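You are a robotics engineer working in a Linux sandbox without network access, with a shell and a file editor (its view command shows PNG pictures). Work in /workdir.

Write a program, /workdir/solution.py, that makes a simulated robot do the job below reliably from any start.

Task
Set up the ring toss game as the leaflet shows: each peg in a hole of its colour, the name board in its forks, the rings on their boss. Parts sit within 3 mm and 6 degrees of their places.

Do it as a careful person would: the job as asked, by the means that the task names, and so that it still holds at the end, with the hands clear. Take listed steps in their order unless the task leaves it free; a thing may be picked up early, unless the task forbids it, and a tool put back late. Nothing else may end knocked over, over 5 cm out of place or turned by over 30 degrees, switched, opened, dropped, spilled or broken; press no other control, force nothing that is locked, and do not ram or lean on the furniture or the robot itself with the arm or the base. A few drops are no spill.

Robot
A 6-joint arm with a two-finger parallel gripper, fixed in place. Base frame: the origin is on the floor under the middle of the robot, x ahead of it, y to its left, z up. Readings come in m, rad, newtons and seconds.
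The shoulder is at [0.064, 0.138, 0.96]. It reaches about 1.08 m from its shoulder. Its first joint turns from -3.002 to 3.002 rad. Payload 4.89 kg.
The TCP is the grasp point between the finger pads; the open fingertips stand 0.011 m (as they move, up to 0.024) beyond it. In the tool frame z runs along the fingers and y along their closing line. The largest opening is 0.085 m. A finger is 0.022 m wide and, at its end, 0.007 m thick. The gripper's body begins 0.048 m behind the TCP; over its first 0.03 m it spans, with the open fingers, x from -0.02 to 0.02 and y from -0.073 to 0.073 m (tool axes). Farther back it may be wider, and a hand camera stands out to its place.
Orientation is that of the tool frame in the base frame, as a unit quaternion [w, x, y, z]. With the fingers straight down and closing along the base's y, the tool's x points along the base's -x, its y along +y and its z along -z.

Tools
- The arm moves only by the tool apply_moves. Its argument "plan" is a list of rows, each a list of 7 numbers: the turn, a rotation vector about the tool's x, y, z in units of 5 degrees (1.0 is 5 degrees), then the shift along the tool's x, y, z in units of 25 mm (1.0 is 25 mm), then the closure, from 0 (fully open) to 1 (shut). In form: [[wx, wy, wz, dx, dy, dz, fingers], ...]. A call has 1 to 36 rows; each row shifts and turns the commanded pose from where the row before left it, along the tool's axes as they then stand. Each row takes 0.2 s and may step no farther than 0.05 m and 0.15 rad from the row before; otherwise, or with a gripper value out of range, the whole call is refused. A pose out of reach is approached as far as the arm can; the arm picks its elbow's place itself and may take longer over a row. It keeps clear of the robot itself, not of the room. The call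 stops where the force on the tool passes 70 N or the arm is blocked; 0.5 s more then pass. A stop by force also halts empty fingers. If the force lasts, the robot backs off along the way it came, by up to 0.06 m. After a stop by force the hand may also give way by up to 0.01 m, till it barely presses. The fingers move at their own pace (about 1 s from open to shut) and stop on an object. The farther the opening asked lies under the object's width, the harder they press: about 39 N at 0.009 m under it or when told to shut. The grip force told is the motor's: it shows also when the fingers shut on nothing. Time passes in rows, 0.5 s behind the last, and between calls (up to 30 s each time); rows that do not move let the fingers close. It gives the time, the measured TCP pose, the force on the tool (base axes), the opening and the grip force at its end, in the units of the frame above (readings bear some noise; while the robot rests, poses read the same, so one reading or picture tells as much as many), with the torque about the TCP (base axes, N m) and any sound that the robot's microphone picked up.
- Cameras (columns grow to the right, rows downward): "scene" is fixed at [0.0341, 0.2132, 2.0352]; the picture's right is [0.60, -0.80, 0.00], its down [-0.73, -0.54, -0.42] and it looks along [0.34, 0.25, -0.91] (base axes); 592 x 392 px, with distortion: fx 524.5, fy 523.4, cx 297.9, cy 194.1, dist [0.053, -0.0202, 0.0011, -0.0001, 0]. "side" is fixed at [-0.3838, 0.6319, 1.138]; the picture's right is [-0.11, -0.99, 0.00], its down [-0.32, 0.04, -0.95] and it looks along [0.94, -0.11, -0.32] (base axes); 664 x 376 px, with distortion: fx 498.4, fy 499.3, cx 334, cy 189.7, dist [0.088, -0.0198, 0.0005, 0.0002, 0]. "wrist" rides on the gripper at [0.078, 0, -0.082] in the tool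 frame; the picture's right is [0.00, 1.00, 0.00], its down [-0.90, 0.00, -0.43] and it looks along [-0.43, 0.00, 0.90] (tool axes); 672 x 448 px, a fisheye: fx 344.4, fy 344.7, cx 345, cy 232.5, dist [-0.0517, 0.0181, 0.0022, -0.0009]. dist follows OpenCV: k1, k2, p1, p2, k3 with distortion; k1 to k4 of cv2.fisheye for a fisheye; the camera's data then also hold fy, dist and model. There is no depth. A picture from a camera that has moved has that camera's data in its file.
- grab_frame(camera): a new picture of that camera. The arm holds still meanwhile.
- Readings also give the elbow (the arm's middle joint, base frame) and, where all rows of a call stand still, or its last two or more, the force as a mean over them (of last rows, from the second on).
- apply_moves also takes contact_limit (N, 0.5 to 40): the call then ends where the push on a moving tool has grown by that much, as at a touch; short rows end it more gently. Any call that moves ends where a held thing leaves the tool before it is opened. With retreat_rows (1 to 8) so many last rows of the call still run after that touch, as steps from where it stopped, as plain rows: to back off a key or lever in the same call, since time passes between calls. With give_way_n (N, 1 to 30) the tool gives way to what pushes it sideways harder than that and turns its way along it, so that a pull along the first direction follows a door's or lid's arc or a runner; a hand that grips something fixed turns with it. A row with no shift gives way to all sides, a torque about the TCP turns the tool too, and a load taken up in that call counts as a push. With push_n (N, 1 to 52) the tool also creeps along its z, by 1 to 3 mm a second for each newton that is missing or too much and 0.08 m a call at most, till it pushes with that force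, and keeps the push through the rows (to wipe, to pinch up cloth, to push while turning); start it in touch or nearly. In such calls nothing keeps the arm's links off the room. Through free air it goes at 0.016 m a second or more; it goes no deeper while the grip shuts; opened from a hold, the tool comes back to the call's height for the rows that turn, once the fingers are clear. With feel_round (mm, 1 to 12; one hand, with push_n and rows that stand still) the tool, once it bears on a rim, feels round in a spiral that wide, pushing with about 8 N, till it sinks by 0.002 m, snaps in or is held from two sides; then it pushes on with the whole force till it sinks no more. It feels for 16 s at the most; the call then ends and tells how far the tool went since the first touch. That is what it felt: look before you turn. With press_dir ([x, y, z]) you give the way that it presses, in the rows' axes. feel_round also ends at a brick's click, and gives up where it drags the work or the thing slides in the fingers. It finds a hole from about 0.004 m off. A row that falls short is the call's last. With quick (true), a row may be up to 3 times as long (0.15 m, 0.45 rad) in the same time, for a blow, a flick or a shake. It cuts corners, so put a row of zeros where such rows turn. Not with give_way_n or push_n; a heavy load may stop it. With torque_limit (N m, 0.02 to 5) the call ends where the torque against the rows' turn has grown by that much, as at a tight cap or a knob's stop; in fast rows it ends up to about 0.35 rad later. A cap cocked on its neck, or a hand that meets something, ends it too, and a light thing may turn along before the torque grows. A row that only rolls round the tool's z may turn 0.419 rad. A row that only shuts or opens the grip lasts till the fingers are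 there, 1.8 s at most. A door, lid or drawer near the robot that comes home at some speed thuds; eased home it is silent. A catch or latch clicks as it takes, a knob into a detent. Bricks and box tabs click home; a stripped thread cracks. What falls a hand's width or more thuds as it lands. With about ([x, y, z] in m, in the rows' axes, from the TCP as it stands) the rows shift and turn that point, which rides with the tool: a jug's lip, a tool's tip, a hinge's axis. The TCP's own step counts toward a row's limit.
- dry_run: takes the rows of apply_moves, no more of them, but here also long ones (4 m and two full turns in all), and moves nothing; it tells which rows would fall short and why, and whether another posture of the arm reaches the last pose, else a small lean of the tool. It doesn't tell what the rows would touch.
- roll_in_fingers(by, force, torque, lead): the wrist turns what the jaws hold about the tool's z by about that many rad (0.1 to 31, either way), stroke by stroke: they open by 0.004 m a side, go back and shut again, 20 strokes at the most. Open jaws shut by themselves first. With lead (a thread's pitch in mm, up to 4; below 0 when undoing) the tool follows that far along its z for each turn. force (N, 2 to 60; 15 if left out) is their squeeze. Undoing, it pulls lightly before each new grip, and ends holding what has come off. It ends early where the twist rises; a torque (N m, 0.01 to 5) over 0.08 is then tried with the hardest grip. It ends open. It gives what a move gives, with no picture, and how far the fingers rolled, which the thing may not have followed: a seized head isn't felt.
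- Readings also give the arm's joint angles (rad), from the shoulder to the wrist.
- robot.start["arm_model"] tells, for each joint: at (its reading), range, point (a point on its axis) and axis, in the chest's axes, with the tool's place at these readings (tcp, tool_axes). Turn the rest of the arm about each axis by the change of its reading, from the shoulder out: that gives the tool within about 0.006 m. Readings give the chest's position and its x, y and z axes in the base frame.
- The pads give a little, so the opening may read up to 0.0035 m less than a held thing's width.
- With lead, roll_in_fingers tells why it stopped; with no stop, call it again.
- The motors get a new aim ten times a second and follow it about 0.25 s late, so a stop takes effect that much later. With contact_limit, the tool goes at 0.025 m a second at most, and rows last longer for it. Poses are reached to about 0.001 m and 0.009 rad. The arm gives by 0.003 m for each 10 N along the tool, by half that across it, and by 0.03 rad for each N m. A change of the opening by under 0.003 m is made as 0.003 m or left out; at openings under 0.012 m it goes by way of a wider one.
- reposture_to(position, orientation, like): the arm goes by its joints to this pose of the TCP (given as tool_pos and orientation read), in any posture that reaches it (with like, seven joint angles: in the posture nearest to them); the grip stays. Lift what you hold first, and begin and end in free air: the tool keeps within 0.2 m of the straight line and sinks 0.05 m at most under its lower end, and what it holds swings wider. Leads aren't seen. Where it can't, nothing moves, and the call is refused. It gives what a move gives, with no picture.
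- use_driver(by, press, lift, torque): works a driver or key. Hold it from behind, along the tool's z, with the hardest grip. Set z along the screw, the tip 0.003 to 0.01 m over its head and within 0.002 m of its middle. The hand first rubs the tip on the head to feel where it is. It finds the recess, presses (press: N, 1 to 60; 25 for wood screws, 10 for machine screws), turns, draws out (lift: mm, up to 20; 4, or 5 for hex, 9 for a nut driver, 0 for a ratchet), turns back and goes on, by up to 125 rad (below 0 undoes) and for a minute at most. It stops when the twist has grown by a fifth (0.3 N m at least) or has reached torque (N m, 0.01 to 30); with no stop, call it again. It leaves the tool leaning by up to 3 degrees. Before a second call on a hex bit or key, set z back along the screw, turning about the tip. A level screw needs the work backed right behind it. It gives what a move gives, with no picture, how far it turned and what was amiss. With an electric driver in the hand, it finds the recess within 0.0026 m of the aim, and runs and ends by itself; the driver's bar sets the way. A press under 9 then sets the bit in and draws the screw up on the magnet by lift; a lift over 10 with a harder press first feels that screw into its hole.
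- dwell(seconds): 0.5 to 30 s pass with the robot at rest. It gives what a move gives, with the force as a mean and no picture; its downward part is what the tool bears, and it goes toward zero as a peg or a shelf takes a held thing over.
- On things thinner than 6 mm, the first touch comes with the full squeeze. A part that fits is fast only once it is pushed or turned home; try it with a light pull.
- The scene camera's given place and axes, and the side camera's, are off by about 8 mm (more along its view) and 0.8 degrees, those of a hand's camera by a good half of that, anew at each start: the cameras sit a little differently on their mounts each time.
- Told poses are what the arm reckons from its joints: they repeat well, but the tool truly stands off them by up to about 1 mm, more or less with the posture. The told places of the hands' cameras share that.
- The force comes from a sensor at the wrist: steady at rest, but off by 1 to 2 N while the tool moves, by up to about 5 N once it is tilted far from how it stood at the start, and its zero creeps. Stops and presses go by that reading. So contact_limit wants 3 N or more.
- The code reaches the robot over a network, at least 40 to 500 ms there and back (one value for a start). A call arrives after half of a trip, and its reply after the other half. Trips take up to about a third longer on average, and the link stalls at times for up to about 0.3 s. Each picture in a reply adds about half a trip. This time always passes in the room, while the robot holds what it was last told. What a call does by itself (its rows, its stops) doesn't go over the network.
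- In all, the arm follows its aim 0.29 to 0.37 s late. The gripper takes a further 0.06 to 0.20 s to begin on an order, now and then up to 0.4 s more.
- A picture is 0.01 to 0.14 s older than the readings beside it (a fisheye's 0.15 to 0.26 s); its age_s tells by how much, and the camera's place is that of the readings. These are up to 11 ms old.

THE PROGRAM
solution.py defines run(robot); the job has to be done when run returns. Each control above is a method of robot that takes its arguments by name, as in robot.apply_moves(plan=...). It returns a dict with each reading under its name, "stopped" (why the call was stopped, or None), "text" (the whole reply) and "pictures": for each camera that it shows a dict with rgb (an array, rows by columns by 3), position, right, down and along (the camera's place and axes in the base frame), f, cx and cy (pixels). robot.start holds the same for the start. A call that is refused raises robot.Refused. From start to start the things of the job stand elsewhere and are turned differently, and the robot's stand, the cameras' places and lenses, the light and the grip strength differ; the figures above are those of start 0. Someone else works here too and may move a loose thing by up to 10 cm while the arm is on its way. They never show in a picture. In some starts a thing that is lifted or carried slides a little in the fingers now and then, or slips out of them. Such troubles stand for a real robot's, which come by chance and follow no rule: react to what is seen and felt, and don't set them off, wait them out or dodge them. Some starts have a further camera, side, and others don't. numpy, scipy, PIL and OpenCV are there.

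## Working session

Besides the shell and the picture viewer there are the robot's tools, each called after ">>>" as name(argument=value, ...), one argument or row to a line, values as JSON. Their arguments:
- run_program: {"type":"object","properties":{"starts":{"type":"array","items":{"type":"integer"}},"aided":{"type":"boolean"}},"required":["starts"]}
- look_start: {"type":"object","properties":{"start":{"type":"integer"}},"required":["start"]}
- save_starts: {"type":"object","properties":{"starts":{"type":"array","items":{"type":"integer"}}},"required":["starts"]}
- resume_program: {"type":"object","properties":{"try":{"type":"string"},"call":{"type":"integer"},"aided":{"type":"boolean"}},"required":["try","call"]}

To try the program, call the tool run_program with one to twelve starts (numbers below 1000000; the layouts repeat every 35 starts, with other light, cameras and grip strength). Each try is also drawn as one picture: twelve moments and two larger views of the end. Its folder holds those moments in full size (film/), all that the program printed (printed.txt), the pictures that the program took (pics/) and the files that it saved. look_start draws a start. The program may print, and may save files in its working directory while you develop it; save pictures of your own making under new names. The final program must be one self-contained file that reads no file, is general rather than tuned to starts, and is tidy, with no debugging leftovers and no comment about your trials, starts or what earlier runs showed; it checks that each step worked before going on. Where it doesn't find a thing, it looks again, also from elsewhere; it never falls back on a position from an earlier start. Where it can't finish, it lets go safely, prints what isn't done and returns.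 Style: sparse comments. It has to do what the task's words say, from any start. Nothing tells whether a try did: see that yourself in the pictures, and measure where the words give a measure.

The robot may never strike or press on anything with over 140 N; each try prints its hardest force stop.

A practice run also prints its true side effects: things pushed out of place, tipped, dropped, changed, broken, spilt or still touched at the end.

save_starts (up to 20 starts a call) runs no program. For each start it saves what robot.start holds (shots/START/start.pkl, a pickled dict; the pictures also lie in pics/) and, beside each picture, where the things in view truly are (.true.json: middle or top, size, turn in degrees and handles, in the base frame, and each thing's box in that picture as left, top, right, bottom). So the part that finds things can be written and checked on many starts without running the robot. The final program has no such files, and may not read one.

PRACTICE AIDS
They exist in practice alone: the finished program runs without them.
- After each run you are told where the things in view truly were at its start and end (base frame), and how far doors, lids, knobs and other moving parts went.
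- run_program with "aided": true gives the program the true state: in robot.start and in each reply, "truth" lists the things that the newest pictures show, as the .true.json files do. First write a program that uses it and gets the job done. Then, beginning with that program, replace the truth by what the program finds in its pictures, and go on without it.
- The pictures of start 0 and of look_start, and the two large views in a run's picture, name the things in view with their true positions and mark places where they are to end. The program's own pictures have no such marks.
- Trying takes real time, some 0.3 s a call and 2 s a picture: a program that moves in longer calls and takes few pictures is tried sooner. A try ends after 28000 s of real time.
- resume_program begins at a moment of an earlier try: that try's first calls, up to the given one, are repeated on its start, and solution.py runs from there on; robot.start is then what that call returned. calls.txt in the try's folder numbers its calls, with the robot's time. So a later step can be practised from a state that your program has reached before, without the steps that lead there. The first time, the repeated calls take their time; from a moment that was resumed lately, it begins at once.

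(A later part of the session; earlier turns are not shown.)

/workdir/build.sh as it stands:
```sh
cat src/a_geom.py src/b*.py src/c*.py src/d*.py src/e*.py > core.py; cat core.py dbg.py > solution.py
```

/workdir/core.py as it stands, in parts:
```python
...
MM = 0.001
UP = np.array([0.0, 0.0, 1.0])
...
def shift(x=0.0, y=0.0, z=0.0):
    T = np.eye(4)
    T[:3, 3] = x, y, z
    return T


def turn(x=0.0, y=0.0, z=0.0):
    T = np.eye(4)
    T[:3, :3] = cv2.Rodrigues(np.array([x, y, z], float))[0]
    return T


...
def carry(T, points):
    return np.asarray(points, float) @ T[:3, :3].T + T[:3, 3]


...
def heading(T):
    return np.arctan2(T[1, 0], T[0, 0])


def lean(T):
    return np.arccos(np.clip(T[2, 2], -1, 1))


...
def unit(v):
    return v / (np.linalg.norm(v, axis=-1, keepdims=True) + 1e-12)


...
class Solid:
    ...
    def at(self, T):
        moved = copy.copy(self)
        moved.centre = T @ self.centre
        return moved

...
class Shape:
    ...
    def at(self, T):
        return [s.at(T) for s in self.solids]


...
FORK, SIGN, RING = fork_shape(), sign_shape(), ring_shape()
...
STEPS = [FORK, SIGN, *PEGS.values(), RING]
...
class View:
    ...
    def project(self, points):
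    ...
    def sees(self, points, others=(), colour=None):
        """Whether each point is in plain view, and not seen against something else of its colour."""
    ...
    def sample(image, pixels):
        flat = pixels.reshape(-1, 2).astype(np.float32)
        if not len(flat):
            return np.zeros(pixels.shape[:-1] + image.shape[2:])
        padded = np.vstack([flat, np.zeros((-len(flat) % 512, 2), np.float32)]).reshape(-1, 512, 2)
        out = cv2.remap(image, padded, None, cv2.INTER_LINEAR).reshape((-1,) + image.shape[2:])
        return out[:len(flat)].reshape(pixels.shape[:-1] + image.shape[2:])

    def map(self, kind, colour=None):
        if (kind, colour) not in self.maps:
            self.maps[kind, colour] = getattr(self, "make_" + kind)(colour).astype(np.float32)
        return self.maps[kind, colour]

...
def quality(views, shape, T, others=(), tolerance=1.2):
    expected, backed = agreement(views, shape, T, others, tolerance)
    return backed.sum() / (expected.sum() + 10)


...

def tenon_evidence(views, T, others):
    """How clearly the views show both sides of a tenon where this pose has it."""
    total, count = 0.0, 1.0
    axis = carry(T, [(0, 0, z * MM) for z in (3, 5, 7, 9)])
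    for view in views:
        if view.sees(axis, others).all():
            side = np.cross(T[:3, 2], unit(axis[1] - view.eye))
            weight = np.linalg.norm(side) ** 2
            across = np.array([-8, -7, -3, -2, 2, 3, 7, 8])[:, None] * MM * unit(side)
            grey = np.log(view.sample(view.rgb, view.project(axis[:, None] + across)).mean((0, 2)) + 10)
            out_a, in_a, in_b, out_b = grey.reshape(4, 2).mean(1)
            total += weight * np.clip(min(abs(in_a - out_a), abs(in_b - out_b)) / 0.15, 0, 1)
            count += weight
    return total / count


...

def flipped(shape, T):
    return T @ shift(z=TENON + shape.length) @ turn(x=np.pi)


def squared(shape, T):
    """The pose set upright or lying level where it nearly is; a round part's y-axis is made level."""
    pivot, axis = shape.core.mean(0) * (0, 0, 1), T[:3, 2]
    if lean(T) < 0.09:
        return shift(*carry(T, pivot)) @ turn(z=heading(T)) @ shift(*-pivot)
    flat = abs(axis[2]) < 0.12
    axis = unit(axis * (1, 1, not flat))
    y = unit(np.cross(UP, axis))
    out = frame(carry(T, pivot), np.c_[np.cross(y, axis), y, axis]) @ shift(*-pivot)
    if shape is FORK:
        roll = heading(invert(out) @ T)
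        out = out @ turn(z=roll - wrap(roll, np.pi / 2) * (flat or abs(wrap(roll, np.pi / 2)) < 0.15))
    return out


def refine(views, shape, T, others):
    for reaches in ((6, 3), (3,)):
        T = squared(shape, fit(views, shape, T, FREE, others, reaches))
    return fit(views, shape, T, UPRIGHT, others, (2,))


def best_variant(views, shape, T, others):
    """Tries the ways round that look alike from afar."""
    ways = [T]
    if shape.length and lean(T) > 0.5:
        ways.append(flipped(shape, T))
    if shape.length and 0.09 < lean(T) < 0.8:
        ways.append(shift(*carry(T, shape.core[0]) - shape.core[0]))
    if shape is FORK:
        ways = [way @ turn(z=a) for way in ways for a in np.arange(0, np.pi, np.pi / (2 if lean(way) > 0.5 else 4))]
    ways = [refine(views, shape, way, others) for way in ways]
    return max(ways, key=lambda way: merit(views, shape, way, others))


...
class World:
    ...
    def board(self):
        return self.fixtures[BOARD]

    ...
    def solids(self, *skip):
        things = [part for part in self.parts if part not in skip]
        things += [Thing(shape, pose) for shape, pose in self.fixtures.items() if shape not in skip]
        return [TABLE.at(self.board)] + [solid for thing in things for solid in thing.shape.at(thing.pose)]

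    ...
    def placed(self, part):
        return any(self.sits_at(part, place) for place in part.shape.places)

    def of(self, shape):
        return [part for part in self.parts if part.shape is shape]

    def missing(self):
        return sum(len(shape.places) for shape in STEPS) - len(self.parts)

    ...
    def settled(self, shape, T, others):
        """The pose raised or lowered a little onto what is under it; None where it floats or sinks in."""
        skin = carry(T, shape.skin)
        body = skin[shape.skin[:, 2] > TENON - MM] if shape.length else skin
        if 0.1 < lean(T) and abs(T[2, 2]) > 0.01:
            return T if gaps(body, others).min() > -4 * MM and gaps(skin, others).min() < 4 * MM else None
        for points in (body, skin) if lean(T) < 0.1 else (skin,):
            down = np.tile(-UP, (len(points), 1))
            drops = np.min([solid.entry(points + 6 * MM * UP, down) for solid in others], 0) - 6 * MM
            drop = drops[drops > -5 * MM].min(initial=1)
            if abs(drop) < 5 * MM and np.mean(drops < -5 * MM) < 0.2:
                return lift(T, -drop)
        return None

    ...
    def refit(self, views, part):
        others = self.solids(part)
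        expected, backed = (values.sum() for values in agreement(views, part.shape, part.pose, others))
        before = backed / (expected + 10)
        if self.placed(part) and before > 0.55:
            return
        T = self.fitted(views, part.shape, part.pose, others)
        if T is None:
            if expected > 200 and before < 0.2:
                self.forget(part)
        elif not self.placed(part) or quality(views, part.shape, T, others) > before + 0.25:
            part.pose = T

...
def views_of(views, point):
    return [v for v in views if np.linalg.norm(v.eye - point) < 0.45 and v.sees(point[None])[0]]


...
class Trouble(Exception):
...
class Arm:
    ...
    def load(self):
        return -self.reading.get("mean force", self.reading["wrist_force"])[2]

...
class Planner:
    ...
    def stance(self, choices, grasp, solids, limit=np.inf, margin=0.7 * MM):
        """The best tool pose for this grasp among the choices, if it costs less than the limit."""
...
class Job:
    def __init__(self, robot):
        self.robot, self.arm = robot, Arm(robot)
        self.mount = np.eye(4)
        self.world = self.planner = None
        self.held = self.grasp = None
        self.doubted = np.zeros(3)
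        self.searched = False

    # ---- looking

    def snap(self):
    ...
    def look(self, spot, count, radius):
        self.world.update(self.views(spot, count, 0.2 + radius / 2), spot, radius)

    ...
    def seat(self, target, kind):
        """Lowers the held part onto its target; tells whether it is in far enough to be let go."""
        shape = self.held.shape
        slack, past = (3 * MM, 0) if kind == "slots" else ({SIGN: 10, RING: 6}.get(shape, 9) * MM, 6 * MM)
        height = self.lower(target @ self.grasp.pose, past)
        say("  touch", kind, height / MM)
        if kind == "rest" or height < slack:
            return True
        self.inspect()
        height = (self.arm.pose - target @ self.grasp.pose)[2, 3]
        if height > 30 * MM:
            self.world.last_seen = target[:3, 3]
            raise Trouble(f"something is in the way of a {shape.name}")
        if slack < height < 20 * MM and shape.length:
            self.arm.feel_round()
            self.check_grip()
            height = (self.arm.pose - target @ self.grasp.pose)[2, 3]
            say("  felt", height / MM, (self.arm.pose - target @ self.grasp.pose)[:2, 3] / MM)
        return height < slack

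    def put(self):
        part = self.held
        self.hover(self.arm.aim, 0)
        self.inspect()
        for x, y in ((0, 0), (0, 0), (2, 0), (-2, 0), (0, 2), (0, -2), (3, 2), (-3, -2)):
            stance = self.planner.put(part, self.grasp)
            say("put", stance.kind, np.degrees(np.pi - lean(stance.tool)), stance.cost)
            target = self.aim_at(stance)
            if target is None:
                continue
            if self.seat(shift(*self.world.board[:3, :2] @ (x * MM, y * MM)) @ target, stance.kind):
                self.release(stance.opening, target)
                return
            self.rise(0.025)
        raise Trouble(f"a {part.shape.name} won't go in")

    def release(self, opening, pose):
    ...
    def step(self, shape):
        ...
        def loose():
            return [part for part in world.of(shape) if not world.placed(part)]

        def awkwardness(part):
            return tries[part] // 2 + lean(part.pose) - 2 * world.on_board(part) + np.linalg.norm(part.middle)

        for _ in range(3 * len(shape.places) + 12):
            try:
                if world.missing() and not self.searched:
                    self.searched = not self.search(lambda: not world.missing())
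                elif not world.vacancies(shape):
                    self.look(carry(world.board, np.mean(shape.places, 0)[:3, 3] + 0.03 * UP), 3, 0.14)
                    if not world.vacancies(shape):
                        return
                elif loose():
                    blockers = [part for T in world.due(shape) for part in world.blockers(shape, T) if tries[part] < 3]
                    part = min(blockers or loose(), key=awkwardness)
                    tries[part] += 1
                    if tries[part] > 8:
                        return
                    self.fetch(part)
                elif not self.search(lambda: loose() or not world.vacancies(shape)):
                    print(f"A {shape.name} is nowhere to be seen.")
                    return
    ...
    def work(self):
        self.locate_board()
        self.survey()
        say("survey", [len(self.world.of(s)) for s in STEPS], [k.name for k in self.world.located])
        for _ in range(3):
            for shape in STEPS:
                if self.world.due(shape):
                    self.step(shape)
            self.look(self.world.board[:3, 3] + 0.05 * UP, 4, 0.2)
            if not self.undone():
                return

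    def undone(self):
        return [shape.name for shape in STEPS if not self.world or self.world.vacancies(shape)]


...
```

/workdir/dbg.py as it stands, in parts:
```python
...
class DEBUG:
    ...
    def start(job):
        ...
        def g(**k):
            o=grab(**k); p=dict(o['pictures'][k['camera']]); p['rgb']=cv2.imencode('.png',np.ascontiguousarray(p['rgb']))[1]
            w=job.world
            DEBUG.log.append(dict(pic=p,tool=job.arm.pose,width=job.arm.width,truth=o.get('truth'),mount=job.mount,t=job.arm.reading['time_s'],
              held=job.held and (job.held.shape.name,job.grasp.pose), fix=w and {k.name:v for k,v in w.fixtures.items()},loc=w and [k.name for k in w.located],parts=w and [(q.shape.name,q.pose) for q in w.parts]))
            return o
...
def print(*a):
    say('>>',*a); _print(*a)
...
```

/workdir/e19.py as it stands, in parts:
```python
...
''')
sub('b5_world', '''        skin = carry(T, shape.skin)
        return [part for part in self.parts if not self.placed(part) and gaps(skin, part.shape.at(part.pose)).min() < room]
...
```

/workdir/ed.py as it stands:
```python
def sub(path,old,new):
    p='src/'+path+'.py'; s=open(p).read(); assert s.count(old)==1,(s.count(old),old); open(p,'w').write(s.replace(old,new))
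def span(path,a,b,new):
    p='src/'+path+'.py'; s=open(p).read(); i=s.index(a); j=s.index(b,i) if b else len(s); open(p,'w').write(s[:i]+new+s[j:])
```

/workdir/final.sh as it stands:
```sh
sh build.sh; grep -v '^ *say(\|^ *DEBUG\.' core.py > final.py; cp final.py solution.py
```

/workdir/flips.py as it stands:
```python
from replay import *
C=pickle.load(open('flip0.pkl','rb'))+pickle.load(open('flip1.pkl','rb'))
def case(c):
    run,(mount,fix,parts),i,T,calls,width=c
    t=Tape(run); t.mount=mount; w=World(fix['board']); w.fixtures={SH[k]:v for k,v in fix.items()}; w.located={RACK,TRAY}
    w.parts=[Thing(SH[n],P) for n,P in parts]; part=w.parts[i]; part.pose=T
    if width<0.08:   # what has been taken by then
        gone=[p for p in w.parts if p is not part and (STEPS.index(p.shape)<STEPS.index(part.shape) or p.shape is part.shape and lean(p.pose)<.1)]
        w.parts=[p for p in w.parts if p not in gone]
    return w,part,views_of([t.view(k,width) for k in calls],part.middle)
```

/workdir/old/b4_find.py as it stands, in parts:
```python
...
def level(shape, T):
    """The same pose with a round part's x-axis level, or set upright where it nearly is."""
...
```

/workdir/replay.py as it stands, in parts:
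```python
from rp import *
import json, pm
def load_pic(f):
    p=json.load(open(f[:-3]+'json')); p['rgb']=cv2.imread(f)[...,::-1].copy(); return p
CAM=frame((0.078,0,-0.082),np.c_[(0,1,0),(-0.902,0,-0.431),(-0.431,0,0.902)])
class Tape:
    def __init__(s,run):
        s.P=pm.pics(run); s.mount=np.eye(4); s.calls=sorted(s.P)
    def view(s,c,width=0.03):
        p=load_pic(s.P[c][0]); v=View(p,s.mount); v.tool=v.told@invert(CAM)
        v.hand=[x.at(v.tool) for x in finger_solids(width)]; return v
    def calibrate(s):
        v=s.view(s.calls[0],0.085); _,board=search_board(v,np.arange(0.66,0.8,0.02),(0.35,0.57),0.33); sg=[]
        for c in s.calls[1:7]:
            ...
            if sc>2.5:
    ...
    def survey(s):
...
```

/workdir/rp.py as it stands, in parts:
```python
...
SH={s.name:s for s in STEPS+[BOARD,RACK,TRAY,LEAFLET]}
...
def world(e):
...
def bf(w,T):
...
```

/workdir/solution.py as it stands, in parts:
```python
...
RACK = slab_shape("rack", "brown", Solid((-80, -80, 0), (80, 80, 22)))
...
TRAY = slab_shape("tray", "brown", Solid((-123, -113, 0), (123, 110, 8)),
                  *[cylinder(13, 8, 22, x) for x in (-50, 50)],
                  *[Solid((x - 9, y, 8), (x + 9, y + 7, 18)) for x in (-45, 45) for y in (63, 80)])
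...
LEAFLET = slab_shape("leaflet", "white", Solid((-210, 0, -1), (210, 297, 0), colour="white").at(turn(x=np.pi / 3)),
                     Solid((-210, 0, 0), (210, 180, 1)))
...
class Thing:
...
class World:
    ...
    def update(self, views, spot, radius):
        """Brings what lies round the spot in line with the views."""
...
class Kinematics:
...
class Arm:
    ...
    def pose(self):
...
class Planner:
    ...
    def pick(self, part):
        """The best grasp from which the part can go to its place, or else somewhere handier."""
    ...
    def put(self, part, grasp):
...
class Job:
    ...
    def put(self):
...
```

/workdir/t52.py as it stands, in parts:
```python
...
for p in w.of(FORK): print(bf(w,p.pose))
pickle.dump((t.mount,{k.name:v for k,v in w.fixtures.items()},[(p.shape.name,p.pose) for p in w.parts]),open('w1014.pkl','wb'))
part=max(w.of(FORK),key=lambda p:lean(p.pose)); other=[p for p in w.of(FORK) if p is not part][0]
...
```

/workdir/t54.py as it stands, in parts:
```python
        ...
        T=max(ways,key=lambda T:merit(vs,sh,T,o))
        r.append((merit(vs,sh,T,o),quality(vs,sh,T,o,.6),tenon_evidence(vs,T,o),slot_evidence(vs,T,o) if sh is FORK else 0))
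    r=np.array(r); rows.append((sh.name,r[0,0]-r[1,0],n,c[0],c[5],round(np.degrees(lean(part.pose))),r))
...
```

View /workdir/v/a.png

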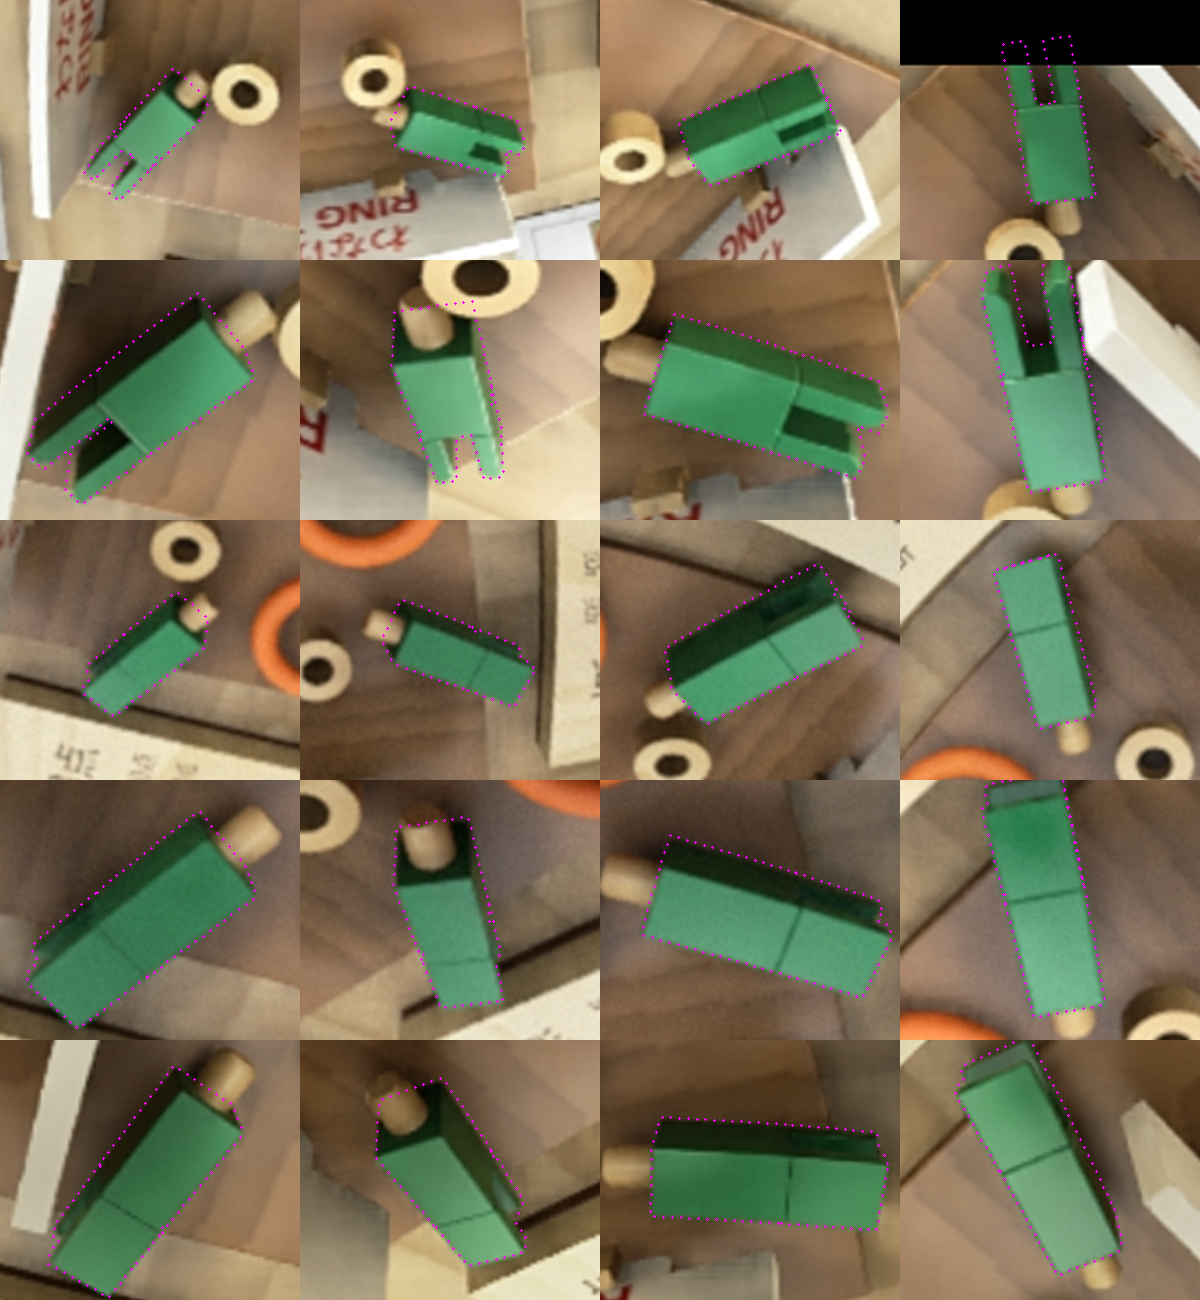

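```bash
cd /workdir && export OMP_NUM_THREADS=1 && cp -r src src_v26 && cat > e21.py <<'EOF'
from ed import *
span('b4_find','def tenon_evidence','def flipped','''def tenon_evidence(views, shape, T, others):
    """How clearly the views show both sides of a tenon of bare wood where this pose has it."""
    total, count = 0.0, 1.0
    axis = carry(T, [(0, 0, z * MM) for z in (2, 4, 6, 8)])
    for view in views:
        if view.sees(axis, others + shape.at(T)[:1]).all():
            side = unit(np.cross(T[:3, 2], axis[1] - view.eye))
            pixels = view.project(axis[:, None] + np.array([-8, -7, -3, -2, 2, 3, 7, 8])[:, None] * MM * side)
            grey = np.log(view.sample(view.rgb, pixels).mean((0, 2)) + 10)
            out_a, in_a, in_b, out_b = grey.reshape(4, 2).mean(1)
            bare = 1 - view.sample(view.map("paint", shape.colour), pixels[:, 2:6]).mean()
            total += bare ** 2 * np.clip(min(abs(in_a - out_a), abs(in_b - out_b)) / 0.15, 0, 1)
            count += 1
    return total / count


def slot_evidence(views, T, others):
    """How much the fork's slot differs from both prongs beside it."""
    total, count = 0.0, 1.0
    for view, side in itertools.product(views, (1, -1)):
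        points = carry(T, np.array(list(itertools.product([10 * side], (0, -8, 8), (56, 61, 66)))) * MM)
        facing = side * unit(view.eye - points[1]) @ T[:3, 0]
        if facing > 0.2 and view.sees(points, others).all():
            slot, *prongs = np.log(view.sample(view.rgb, view.project(points)).reshape(3, 3, 3).mean(1) + 10)
            total += facing * np.clip(np.abs(prongs - slot).max(1).min() / 0.3, 0, 1)
            count += facing
    return total / count


def merit(views, shape, T, others):
    value = quality(views, shape, T, others, 0.6)
    if shape is FORK:
        value += 0.3 * slot_evidence(views, T, others)
    if shape.length:
        tenon = tenon_evidence(views, shape, T, others) if lean(T) > 0.5 else 0.4
        value += (0.4 if shape is FORK else 0.2) * tenon + 0.1 * max(T[2, 2], 0)
    return value


''')
sub('b4_find','''    """The pose set upright or lying level where it nearly is; a round part's y-axis is made level."""
    pivot, axis = shape.core.mean(0) * (0, 0, 1), T[:3, 2]
    if lean(T) < 0.09:
        return shift(*carry(T, pivot)) @ turn(z=heading(T)) @ shift(*-pivot)
''','''    """The pose set on end or lying level where it nearly is; a round part's y-axis is made level."""
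    pivot, axis = shape.core.mean(0) * (0, 0, 1), T[:3, 2]
    if abs(axis[2]) > np.cos(0.09):
        return shift(*carry(T, pivot)) @ turn(z=heading(T)) @ turn(x=np.pi * (axis[2] < 0)) @ shift(*-pivot)
''')
sub('b4_find','''    if shape.length and lean(T) > 0.5:
        ways.append(flipped(shape, T))
''','''    if shape is FORK or shape.length and lean(T) > 0.5:
        ways.append(flipped(shape, T))
''')
sub('b4_find','''        ways = [way @ turn(z=a) for way in ways for a in np.arange(0, np.pi, np.pi / (2 if lean(way) > 0.5 else 4))]
''','''        ways = [way @ turn(z=a) for way in ways for a in np.arange(0, np.pi, np.pi / (4 if abs(way[2, 2]) > 0.9 else 2))]
''')
EOF
python e21.py && sh build.sh && sed -i 's/tenon_evidence(vs,T,o)/tenon_evidence(vs,sh,T,o)/' t54.py && python t54.py; cat > t56.py <<'EOF'
from replay import *
import os
C=pickle.load(open('flip0.pkl','rb'))+pickle.load(open('flip1.pkl','rb'))
runs={c[0]:c[1] for c in C}
rows=[]
def judge(tag,vs,w,T0):
    o=w.solids(); r=[]
    vs=views_of(vs,carry(T0,FORK.core[0]))
    if len(vs)<2: return
    for T in (T0,flipped(FORK,T0)):
        T=max([refine(vs,FORK,T@turn(z=a),o) for a in (0,np.pi/2)],key=lambda T:merit(vs,FORK,T,o))
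        r.append((merit(vs,FORK,T,o),quality(vs,FORK,T,o,.6),tenon_evidence(vs,FORK,T,o),slot_evidence(vs,T,o)))
    r=np.array(r); rows.append((r[0,0]-r[1,0],tag,len(vs),np.round(r[0,1:],2),np.round(r[1,1:],2)))
for run,(mount,fix,parts) in runs.items():
    t=Tape(run); t.mount=mount; w=World(fix['board']); w.fixtures={SH[k]:v for k,v in fix.items()}
    # the first three views in a row that aim at the middle between the forks
    spot=carry(w.board,np.mean(FORK.places,0)[:3,3]+0.03*UP); hit=[]
    for c in t.calls[15:]:
        j=json.load(open(t.P[c][0][:-3]+'json')); j['rgb']=np.zeros((2,2,3)); v=View(j,t.mount)
        hit=hit+[c] if np.linalg.norm(v.project(spot[None])[0]-(j['cx'],j['cy']-0.2*j['f']))<22 and np.linalg.norm(v.eye-spot)>0.24 else []
        if len(hit)==3: break
    if len(hit)==3:
        vs=[t.view(c,0.04) for c in hit]
        for k in (0,1): judge((run,'check',k),vs,w,w.board@FORK.places[k])
    vs=[t.view(c,0.085) for c in t.calls[7:11]]
    for n,T in parts:
        if n=='fork' and lean(T)<0.1: judge((run,'survey'),vs,w,T)
rows.sort(key=lambda r:r[0]); print(len(rows),np.median([r[0] for r in rows]))
for r in rows[:8]: print('%.2f'%r[0],*r[1:])
EOF
python t56.py
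```

```text
fork 10 median 0.33
  0.16 73 025_start1011 0.04 90 [0.64 0.75 0.36] [0.66 0.47 0.14]
  0.27 68 025_start1009 0.085 90 [0.63 0.8  0.52] [0.62 0.4  0.2 ]
  0.32 13 025_start1000 0.04 90 [0.63 0.75 0.43] [0.61 0.21 0.16]
  0.32 12 025_start1000 0.085 90 [0.54 0.77 0.36] [0.53 0.17 0.14]
  0.33 69 025_start1009 0.04 90 [0.71 0.71 0.42] [0.7  0.18 0.08]
  0.33 32 026_start1014 0.085 90 [0.54 0.74 0.68] [0.61 0.1  0.18]
  0.34 72 025_start1011 0.085 90 [0.56 0.8  0.4 ] [0.53 0.12 0.28]
  0.39 33 026_start1014 0.04 90 [0.49 0.67 0.76] [0.47 0.25 0.1 ]
  0.42 62 025_start1007 0.085 90 [0.73 0.76 0.77] [0.59 0.37 0.36]
  0.48 63 025_start1007 0.04 90 [0.66 0.72 0.75] [0.45 0.33 0.36]
red peg 88 median 0.20
  0.04 88 026_start1017 0.085 90 [0.61 0.   0.  ] [0.57 0.04 0.  ]
  0.07 17 025_start1000 0.04 54 [0.8 0.  0. ] [0.68 0.55 0.  ]
  0.07 36 026_start1016 0.085 90 [0.72 0.37 0.  ] [0.65 0.37 0.  ]
  0.10 7 024_start61 0.04 45 [0.66 0.   0.  ] [0.6  0.17 0.  ]
  0.11 78 026_start1013 0.085 90 [0.71 0.32 0.  ] [0.65 0.07 0.  ]
  0.11 15 025_start1000 0.04 53 [0.76 0.   0.  ] [0.65 0.32 0.  ]
  0.12 65 025_start1007 0.04 53 [0.74 0.   0.  ] [0.66 0.12 0.  ]
  0.12 2 024_start46 0.085 90 [0.72 0.67 0.  ] [0.63 0.53 0.  ]
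111 0.38591107033672145
-0.08 ('026_start1014', 'check', 0) 3 [0.36 0.   0.02] [0.36 0.58 0.38]
0.28 ('025_start1005', 'survey') 3 [0.41 0.   0.53] [0.46 0.08 0.17]
0.29 ('024_start54', 'check', 0) 3 [0.55 0.   0.26] [0.52 0.13 0.1 ]
0.29 ('025_start1001', 'check', 0) 3 [0.39 0.   0.49] [0.42 0.08 0.19]
0.30 ('025_start1011', 'check', 0) 3 [0.59 0.   0.29] [0.57 0.15 0.04]
0.30 ('025_start1001', 'check', 1) 3 [0.51 0.   0.4 ] [0.48 0.24 0.04]
0.31 ('026_start1015', 'check', 0) 3 [0.54 0.   0.25] [0.49 0.16 0.02]
0.31 ('025_start1010', 'check', 0) 3 [0.56 0.   0.22] [0.51 0.13 0.03]
```

```bash
cd /workdir && export OMP_NUM_THREADS=1 && cat > e22.py <<'EOF'
from ed import *
sub('b4_find','''    total, count = 0.0, 1.0
    axis = carry''','''    total, count = 0.25, 1.0
    axis = carry''')
span('b4_find','def merit','def flipped','''def merit(views, shape, T, others):
    value = quality(views, shape, T, others, 0.6)
    if not shape.length:
        return value
    tenon = tenon_evidence(views, shape, T, others) if lean(T) > 0.5 else 0.5
    if shape is FORK:
        return value + 0.4 * tenon + 0.3 * slot_evidence(views, T, others)
    return value + 0.2 * tenon + 0.1 * T[2, 2]


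''')
sub('b4_find','''        ways = [way @ turn(z=a) for way in ways for a in np.arange(0, np.pi, np.pi / (4 if abs(way[2, 2]) > 0.9 else 2))]
''','''        count = 4 if abs(T[2, 2]) > 0.7 else 2
        ways = [way @ turn(z=i * np.pi / count) for way in ways for i in range(count)]
''')
sub('b5_world','''        if 0.1 < lean(T) and abs(T[2, 2]) > 0.01:
''','''        if 0.01 < abs(T[2, 2]) < np.cos(0.1):
''')
sub('b5_world','''        if self.placed(part) and before > 0.55:
            return
''','''        # A fork that stands on its prongs has much the same outline as one in its hole.
        bare_fork = part.shape is FORK and not any(map(self.placed, self.of(SIGN)))
        if self.placed(part) and before > 0.55 and not bare_fork:
            return
''')
sub('b5_world','''        elif not self.placed(part) or quality(views, part.shape, T, others) > before + 0.25:
''','''        elif not self.placed(part) or bare_fork and T[2, 2] < 0 or quality(views, part.shape, T, others) > before + 0.25:
''')
sub('e_job','''        self.searched = False

''','''        self.searched = False
        self.obstacle = None

''')
sub('e_job','''            self.world.last_seen = target[:3, 3]
''','''            self.obstacle = self.world.last_seen = target[:3, 3]
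''')
sub('e_job','''        raise Trouble(f"a {part.shape.name} won't go in")
''','''        self.obstacle = stance.part[:3, 3]
        raise Trouble(f"a {part.shape.name} won't go in")
''')
sub('e_job','''                if world.missing() and not self.searched:
''','''                if self.obstacle is not None:
                    spot, self.obstacle = self.obstacle + 0.03 * UP, None
                    self.look(spot, 4, 0.14)
                elif world.missing() and not self.searched:
''')
sub('e_job','''                elif loose():
''','''                elif not world.due(shape):
                    return
                elif loose():
''')
span('e_job','''        for _ in range(3):
            for shape in STEPS:''','''    def undone''','''        failures = collections.Counter()
        for _ in range(4 * len(STEPS)):
            due = [shape for shape in STEPS if self.world.due(shape) and failures[shape] < 3]
            if not due:
                return
            shape = min(due, key=lambda shape: failures[shape])
            self.step(shape)
            failures[shape] += bool(self.world.due(shape))
            if self.world.due(shape) or not self.undone():
                self.look(self.world.board[:3, 3] + 0.05 * UP, 4, 0.2)

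''')
EOF
python e22.py && sh build.sh && awk 'length>120 {print FILENAME": "FNR": "$0}' src/b*.py; (python t54.py > d0.txt 2>&1 &) ; python t56.py; cat d0.txt
```

```text
src/b5_world.py: 165:         elif not self.placed(part) or bare_fork and T[2, 2] < 0 or quality(views, part.shape, T, others) > before + 0.25:
111 0.30228081430569287
-0.17 ('026_start1014', 'check', 0) 3 [0.36 0.25 0.02] [0.36 0.64 0.38]
0.20 ('025_start1005', 'survey') 3 [0.41 0.25 0.53] [0.46 0.15 0.17]
0.21 ('024_start54', 'check', 0) 3 [0.55 0.25 0.26] [0.52 0.19 0.1 ]
0.21 ('025_start1001', 'check', 0) 3 [0.39 0.25 0.49] [0.42 0.14 0.19]
0.21 ('025_start1011', 'check', 0) 3 [0.59 0.25 0.29] [0.57 0.21 0.04]
0.21 ('025_start1001', 'check', 1) 3 [0.51 0.25 0.4 ] [0.48 0.3  0.04]
0.22 ('026_start1015', 'check', 0) 3 [0.54 0.25 0.25] [0.49 0.22 0.02]
0.22 ('025_start1010', 'check', 0) 3 [0.56 0.25 0.22] [0.51 0.19 0.03]
fork 10 median 0.32
  0.16 73 025_start1011 0.04 90 [0.64 0.81 0.36] [0.66 0.53 0.14]
  0.27 68 025_start1009 0.085 90 [0.63 0.85 0.52] [0.62 0.47 0.2 ]
  0.30 32 026_start1014 0.085 90 [0.54 0.79 0.68] [0.61 0.22 0.18]
  0.30 12 025_start1000 0.085 90 [0.54 0.82 0.36] [0.53 0.25 0.14]
  0.32 13 025_start1000 0.04 90 [0.63 0.81 0.43] [0.61 0.28 0.16]
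  0.32 72 025_start1011 0.085 90 [0.56 0.85 0.4 ] [0.53 0.2  0.28]
  0.33 69 025_start1009 0.04 90 [0.71 0.77 0.42] [0.7  0.24 0.08]
  0.39 33 026_start1014 0.04 90 [0.49 0.72 0.76] [0.47 0.31 0.1 ]
  0.42 62 025_start1007 0.085 90 [0.73 0.81 0.77] [0.59 0.42 0.36]
  0.48 63 025_start1007 0.04 90 [0.66 0.77 0.75] [0.45 0.39 0.36]
red peg 88 median 0.24
  0.06 88 026_start1017 0.085 90 [0.61 0.25 0.  ] [0.57 0.17 0.  ]
  0.07 36 026_start1016 0.085 90 [0.72 0.43 0.  ] [0.65 0.43 0.  ]
  0.12 78 026_start1013 0.085 90 [0.71 0.45 0.  ] [0.65 0.13 0.  ]
  0.13 2 024_start46 0.085 90 [0.72 0.75 0.  ] [0.63 0.6  0.  ]
  0.13 86 026_start1017 0.085 90 [0.62 0.55 0.  ] [0.55 0.22 0.  ]
  0.13 40 026_start1018 0.085 90 [0.61 0.5  0.  ] [0.54 0.16 0.  ]
  0.13 28 025_start1006 0.085 90 [0.63 0.75 0.  ] [0.62 0.18 0.  ]
  0.14 34 026_start1014 0.085 90 [0.58 0.62 0.  ] [0.53 0.17 0.  ]
```

```bash
cd /workdir && export OMP_NUM_THREADS=1 && cat > e23.py <<'EOF'
from ed import *
sub('b5_world','''        elif not self.placed(part) or bare_fork and T[2, 2] < 0 or quality(views, part.shape, T, others) > before + 0.25:
            part.pose = T
''','''        elif not self.placed(part) or bare_fork and T[2, 2] < 0:
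            part.pose = T
        elif quality(views, part.shape, T, others) > before + 0.25:
            part.pose = T
''')
EOF
python e23.py && sh build.sh && cat > t57.py <<'EOF'
from replay import *
import time
mount,fix,parts=pickle.load(open('w1014.pkl','rb'))
t=Tape('026_start1014'); t.mount=mount; w=World(fix['board']); w.fixtures={SH[k]:v for k,v in fix.items()}; w.located={RACK,TRAY,LEAFLET}
w.parts=[Thing(SH[n],T) for n,T in parts]
for p,T in zip(w.of(FORK),FORK.places): p.pose=w.board@T
t0=time.time(); w.update([t.view(c,0.038) for c in (82,84,86)],carry(w.board,np.mean(FORK.places,0)[:3,3]+0.03*UP),0.14); print(time.time()-t0)
for p in w.of(FORK): print(bf(w,p.pose),w.placed(p))
P=Planner(Kinematics(tr.start(34)),w); part=w.of(FORK)[0]; g,s=P.pick(part); u=P.put(part,g)
print(g.width,np.degrees(np.pi-lean(s.tool)),s.cost,u.kind,np.degrees(np.pi-lean(u.tool)),bf(w,u.part))
EOF
python t57.py; cat > flipt.py <<'EOF'


_pick = Planner.pick
_fooled = set()


def _wrong_pick(self, part):
    if part.shape.length and abs(part.pose[2, 2]) < 0.05 and part.shape not in _fooled:
        _fooled.add(part.shape)
        part.pose = flipped(part.shape, part.pose)
        print("TEST: reversed a", part.shape.name)
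    return _pick(self, part)


Planner.pick = _wrong_pick
EOF
cat flipt.py >> solution.py
```

```text
0.9527757167816162
xyz [-116.5  111.9   99. ] axis [-0. -0. -1.] False
xyz [ 45. 112.  10.] axis [0. 0. 1.] True
0.02 45.0 0.6311124866786008 rest 45.0 xyz [131.5  53.2  34. ] axis [-0.71 -0.71  0.  ]
```

>>> run_program(
  starts=[69,55,64,66],
  aided=true,
)

```text
start 69: the program ran to its end; ended at 1271 s after 517 calls; force stops 0; side effects: none; picture: runs/027_start69/film.png
truly, at the start (base frame, m): ring toss board middle [0.317, 0.539, 0.754], turned -47.0 degrees; yellow peg middle [0.207, 0.769, 0.768], turned -46.0 degrees; blue peg middle [0.243, 0.804, 0.775], turned -46.0 degrees; red peg middle [0.171, 0.734, 0.76], turned -46.0 degrees; red peg middle [0.292, 0.843, 0.728], turned -52.0 degrees; yellow peg middle [0.172, 0.805, 0.768], turned -46.0 degrees; blue peg middle [0.208, 0.84, 0.775], turned -46.0 degrees; blue peg middle [0.173, 0.875, 0.775], turned -46.0 degrees; red peg middle [0.101, 0.805, 0.76], turned -46.0 degrees; yellow peg middle [0.137, 0.84, 0.768], turned -46.0 degrees; green fork post middle [0.588, 0.458, 0.738], turned -79.0 degrees; green fork post middle [0.651, 0.339, 0.766], turned -45.0 degrees; name board middle [0.668, 0.427, 0.758], turned -45.0 degrees; orange ring middle [0.505, 0.382, 0.734], turned -45.0 degrees; orange ring middle [0.564, 0.323, 0.734], turned -45.0 degrees; orange ring middle [0.622, 0.264, 0.734], turned -45.0 degrees
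truly, at the end (base frame, m): ring toss board middle [0.317, 0.539, 0.754], turned -47.0 degrees; yellow peg middle [0.287, 0.557, 0.77], turned -69.0 degrees; blue peg middle [0.337, 0.502, 0.777], turned -81.0 degrees; red peg middle [0.233, 0.509, 0.762], turned -62.0 degrees; red peg middle [0.39, 0.551, 0.762], turned 103.0 degrees; yellow peg middle [0.284, 0.454, 0.77], turned -82.0 degrees; blue peg middle [0.183, 0.564, 0.777], turned -62.0 degrees; blue peg middle [0.339, 0.606, 0.777], turned -71.0 degrees; red peg middle [0.235, 0.613, 0.762], turned -53.0 degrees; yellow peg middle [0.288, 0.661, 0.77], turned -78.0 degrees; green fork post middle [0.321, 0.699, 0.767], turned 133.0 degrees; green fork post middle [0.43, 0.581, 0.767], turned -48.0 degrees; name board middle [0.376, 0.639, 0.798], turned -47.0 degrees; orange ring middle [0.338, 0.399, 0.75], turned 21.0 degrees; orange ring middle [0.338, 0.398, 0.762], turned 11.0 degrees; orange ring middle [0.338, 0.398, 0.774], turned 5.0 degrees
TEST: reversed a fork
TEST: reversed a red peg
Trying again: a red peg was moved.
Trying again: a ring slipped out of the fingers.
The game is set up.
real 1281s cpu 102s pics 173

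start 55: the program ran to its end; ended at 1347 s after 509 calls; force stops 0; side effects: none; picture: runs/027_start55/film.png
truly, at the start (base frame, m): ring toss board middle [0.328, 0.534, 0.754], turned -48.0 degrees; yellow peg middle [0.185, 0.719, 0.768], turned -47.0 degrees; blue peg middle [0.221, 0.753, 0.775], turned -47.0 degrees; red peg middle [0.198, 0.652, 0.743], turned -129.0 degrees; red peg middle [0.114, 0.619, 0.728], turned -46.0 degrees; yellow peg middle [0.151, 0.755, 0.768], turned -47.0 degrees; blue peg middle [0.187, 0.79, 0.775], turned -47.0 degrees; blue peg middle [0.153, 0.826, 0.775], turned -47.0 degrees; red peg middle [0.267, 0.717, 0.742], turned 39.0 degrees; yellow peg middle [0.116, 0.792, 0.768], turned -47.0 degrees; green fork post middle [0.543, 0.442, 0.739], turned 25.0 degrees; green fork post middle [0.615, 0.304, 0.766], turned -45.0 degrees; name board middle [0.633, 0.393, 0.758], turned -45.0 degrees; orange ring middle [0.469, 0.347, 0.734], turned -45.0 degrees; orange ring middle [0.528, 0.288, 0.734], turned -45.0 degrees; orange ring middle [0.587, 0.229, 0.734], turned -45.0 degrees
truly, at the end (base frame, m): ring toss board middle [0.328, 0.534, 0.754], turned -48.0 degrees; yellow peg middle [0.295, 0.449, 0.77], turned -81.0 degrees; blue peg middle [0.347, 0.498, 0.777], turned -75.0 degrees; red peg middle [0.244, 0.504, 0.762], turned -28.0 degrees; red peg middle [0.4, 0.547, 0.762], turned 41.0 degrees; yellow peg middle [0.297, 0.553, 0.77], turned -62.0 degrees; blue peg middle [0.192, 0.56, 0.777], turned -60.0 degrees; blue peg middle [0.35, 0.602, 0.777], turned -70.0 degrees; red peg middle [0.246, 0.609, 0.762], turned 12.0 degrees; yellow peg middle [0.299, 0.657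, 0.77], turned -70.0 degrees; green fork post middle [0.332, 0.694, 0.767], turned -47.0 degrees; green fork post middle [0.44, 0.576, 0.767], turned -47.0 degrees; name board middle [0.387, 0.634, 0.798], turned -47.0 degrees; orange ring middle [0.348, 0.393, 0.75], turned 32.0 degrees; orange ring middle [0.348, 0.393, 0.762], turned 28.0 degrees; orange ring middle [0.35, 0.393, 0.774], turned 1.0 degrees
TEST: reversed a fork
TEST: reversed a red peg
The game is set up.
real 1392s cpu 101s pics 168

start 64: the program ran to its end; ended at 1055 s after 442 calls; force stops 0; side effects: none; picture: runs/027_start64/film.png
truly, at the start (base frame, m): ring toss board middle [0.502, 0.562, 0.754], turned -43.0 degrees; yellow peg middle [0.361, 0.75, 0.768], turned -45.0 degrees; blue peg middle [0.396, 0.785, 0.775], turned -45.0 degrees; red peg middle [0.247, 0.834, 0.752], turned -118.0 degrees; red peg middle [0.415, 0.723, 0.743], turned 18.0 degrees; yellow peg middle [0.325, 0.785, 0.768], turned -45.0 degrees; blue peg middle [0.361, 0.82, 0.775], turned -45.0 degrees; blue peg middle [0.325, 0.856, 0.775], turned -45.0 degrees; red peg middle [0.331, 0.905, 0.752], turned 106.0 degrees; yellow peg middle [0.29, 0.82, 0.768], turned -45.0 degrees; green fork post middle [0.68, 0.44, 0.739], turned 97.0 degrees; green fork post middle [0.792, 0.339, 0.766], turned -45.0 degrees; name board middle [0.81, 0.428, 0.758], turned -45.0 degrees; orange ring middle [0.644, 0.379, 0.734], turned -44.0 degrees; orange ring middle [0.705, 0.323, 0.734], turned -45.0 degrees; orange ring middle [0.764, 0.264, 0.734], turned -45.0 degrees
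truly, at the end (base frame, m): ring toss board middle [0.502, 0.561, 0.754], turned -43.0 degrees; yellow peg middle [0.474, 0.474, 0.77], turned -86.0 degrees; blue peg middle [0.366, 0.578, 0.777], turned -81.0 degrees; red peg middle [0.416, 0.629, 0.762], turned -132.0 degrees; red peg middle [0.574, 0.579, 0.762], turned 166.0 degrees; yellow peg middle [0.464, 0.682, 0.77], turned -75.0 degrees; blue peg middle [0.524, 0.527, 0.777], turned -88.0 degrees; blue peg middle [0.519, 0.631, 0.777], turned -65.0 degrees; red peg middle [0.421, 0.525, 0.762], turned 102.0 degrees; yellow peg middle [0.469, 0.578, 0.77], turned -62.0 degrees; green fork post middle [0.495, 0.722, 0.767], turned -43.0 degrees; green fork post middle [0.612, 0.612, 0.767], turned -43.0 degrees; name board middle [0.554, 0.667, 0.798], turned -43.0 degrees; orange ring middle [0.534, 0.423, 0.75], turned -23.0 degrees; orange ring middle [0.534, 0.422, 0.762], turned -23.0 degrees; orange ring middle [0.533, 0.422, 0.774], turned -47.0 degrees
TEST: reversed a fork
The game is set up.
real 1136s cpu 91s pics 147

start 66: the program ran to its end; ended at 1104 s after 448 calls; force stops 0; side effects: none; picture: runs/027_start66/film.png
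truly, at the start (base frame, m): ring toss board middle [0.389, 0.599, 0.754], turned -48.0 degrees; yellow peg middle [0.254, 0.785, 0.768], turned -45.0 degrees; blue peg middle [0.29, 0.82, 0.775], turned -45.0 degrees; red peg middle [0.238, 0.691, 0.746], turned 53.0 degrees; red peg middle [0.282, 0.734, 0.744], turned 112.0 degrees; yellow peg middle [0.219, 0.82, 0.768], turned -45.0 degrees; blue peg middle [0.254, 0.856, 0.775], turned -45.0 degrees; blue peg middle [0.219, 0.891, 0.775], turned -45.0 degrees; red peg middle [0.184, 0.785, 0.76], turned 63.0 degrees; yellow peg middle [0.184, 0.856, 0.768], turned -45.0 degrees; green fork post middle [0.578, 0.487, 0.739], turned -168.0 degrees; green fork post middle [0.686, 0.375, 0.766], turned -45.0 degrees; name board middle [0.703, 0.463, 0.758], turned -45.0 degrees; orange ring middle [0.54, 0.417, 0.734], turned -45.0 degrees; orange ring middle [0.599, 0.359, 0.734], turned -45.0 degrees; orange ring middle [0.658, 0.3, 0.734], turned -45.0 degrees
truly, at the end (base frame, m): ring toss board middle [0.389, 0.599, 0.754], turned -48.0 degrees; yellow peg middle [0.354, 0.515, 0.77], turned -73.0 degrees; blue peg middle [0.254, 0.627, 0.777], turned -68.0 degrees; red peg middle [0.305, 0.57, 0.762], turned 161.0 degrees; red peg middle [0.308, 0.675, 0.762], turned 133.0 degrees; yellow peg middle [0.358, 0.619, 0.77], turned -80.0 degrees; blue peg middle [0.408, 0.563, 0.777], turned -80.0 degrees; blue peg middle [0.411, 0.667, 0.777], turned -64.0 degrees; red peg middle [0.462, 0.611, 0.762], turned 41.0 degrees; yellow peg middle [0.361, 0.723, 0.77], turned -74.0 degrees; green fork post middle [0.396, 0.76, 0.767], turned 132.0 degrees; green fork post middle [0.502, 0.641, 0.767],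 turned -48.0 degrees; name board middle [0.449, 0.7, 0.798], turned -48.0 degrees; orange ring middle [0.408, 0.459, 0.75], turned -58.0 degrees; orange ring middle [0.408, 0.458, 0.762], turned 31.0 degrees; orange ring middle [0.408, 0.459, 0.774], turned -2.0 degrees
TEST: reversed a fork
The game is set up.
real 1162s cpu 78s pics 153
```

```bash
cd /workdir && export OMP_NUM_THREADS=1 && for s in 69 55; do echo "== $s"; grep -v 'confirm\|load\|touch place' runs/027_start$s/trace.txt | grep -n -A3 'take fork\|take red' | grep -v '^--' | cut -c1-110 | head -34; done; sh final.sh && python unused.py && grep -c 'say(\|DEBUG\|TEST' solution.py; awk 'length>120' solution.py; diff runs/026_start1014/solution.py solution.py | grep -c '^[<>]'
```

```text
== 69
3:124 #17 take fork 20.0 36.0 0.00 0.00 0 0.01
4-143 #20 put place 0.30 0.01
5-177 #25 >> TEST: reversed a fork
6:177 #25 take fork 22.0 28.0 90.0 60.0 1.10 2.36
7-197 #28 put place 29.9 0.35
8:256 #36 take fork 20.0 36.0 180.0 45.0 0.60 0.63
9-295 #39 put rest 45.0 1.94
10-308 #40   touch rest 0.63
11:335 #44 take fork 20.0 36.0 90.0 45.0 0.40 1.00
12-360 #47 put place 44.9 0.63
13-409 #53 take name board 8.0 24.0 0.00 0.00 0 0.18
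14-433 #56 put place 0.12 0.10
27:780 #104 take red peg 16.0 32.0 0.00 0.00 0 0.00
28-798 #107 put place 0.00 0.00
29:826 #110 take red peg 16.0 32.0 0.00 0.00 0 0.00
30-841 #113 put place 0.07 0.00
31-873 #118 >> TEST: reversed a red peg
32:873 #118 take red peg 16.0 32.0 90.0 15.0 1.40 0.40
33-889 #120 >> Trying again: a red peg was moved.
34:911 #124 take red peg 16.0 32.0 90.0 0.00 1.40 0.32
35-938 #127   in hand [-0.02 0.00 4.5] 0.00
36-938 #127 put rest 0.11 0.76
37-950 #128   touch rest -0.25
38:973 #132 take red peg 16.0 32.0 90.0 30.0 0.40 0.87
39-988 #135 put place 59.7 1.10
40-1049 #141 take ring 69.0 85.0 0.00 0.00 0.30 0.49
41-1071 #144 put place 0.22 0.34
== 55
3:127 #17 take fork 20.0 36.0 0.00 0.00 0 0.01
4-148 #20 put place 0.02 0.00
5-184 #25 >> TEST: reversed a fork
6:184 #25 take fork 20.0 30.0 90.0 15.0 1.40 0.99
7-214 #28 put rest 15.0 1.11
8-225 #29   touch rest 1.10
9:249 #33 take fork 20.0 36.0 90.0 30.0 0.40 0.97
10-273 #36 put rack 60.0 2.32
11-289 #37   touch rack 8.8
12:306 #39 take fork 20.0 36.0 0.00 0.00 0 0.03
13-323 #42 put place 0.09 0.02
14-368 #48 take name board 8.0 24.0 0.00 0.00 0 0.18
15-393 #51 put place 0.11 0.10
28:758 #101 take red peg 16.0 32.0 53.1 23.1 0.40 0.35
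29-778 #104 put place 30.2 0.32
30:816 #109 take red peg 16.0 32.0 54.2 14.7 0.40 0.25
31-841 #112 put place 44.9 0.78
32-881 #117 >> TEST: reversed a red peg
33:881 #117 take red peg 16.0 32.0 90.0 30.0 0.40 0.88
34-907 #120 put place 60.0 1.11
35:990 #128 take red peg 64.0 80.0 90.0 0.00 1.55 0.41
36-1044 #131 put rest 0.13 0.58
37-1063 #132   touch rest 0.20
38:1087 #136 take red peg 16.0 32.0 90.0 30.0 0.40 0.81
39-1112 #139 put place 60.0 1.11
40-1173 #145 take ring 69.0 85.0 0.00 0.00 0.30 0.51
41-1195 #148 put place 0.11 0.45
0
95
```

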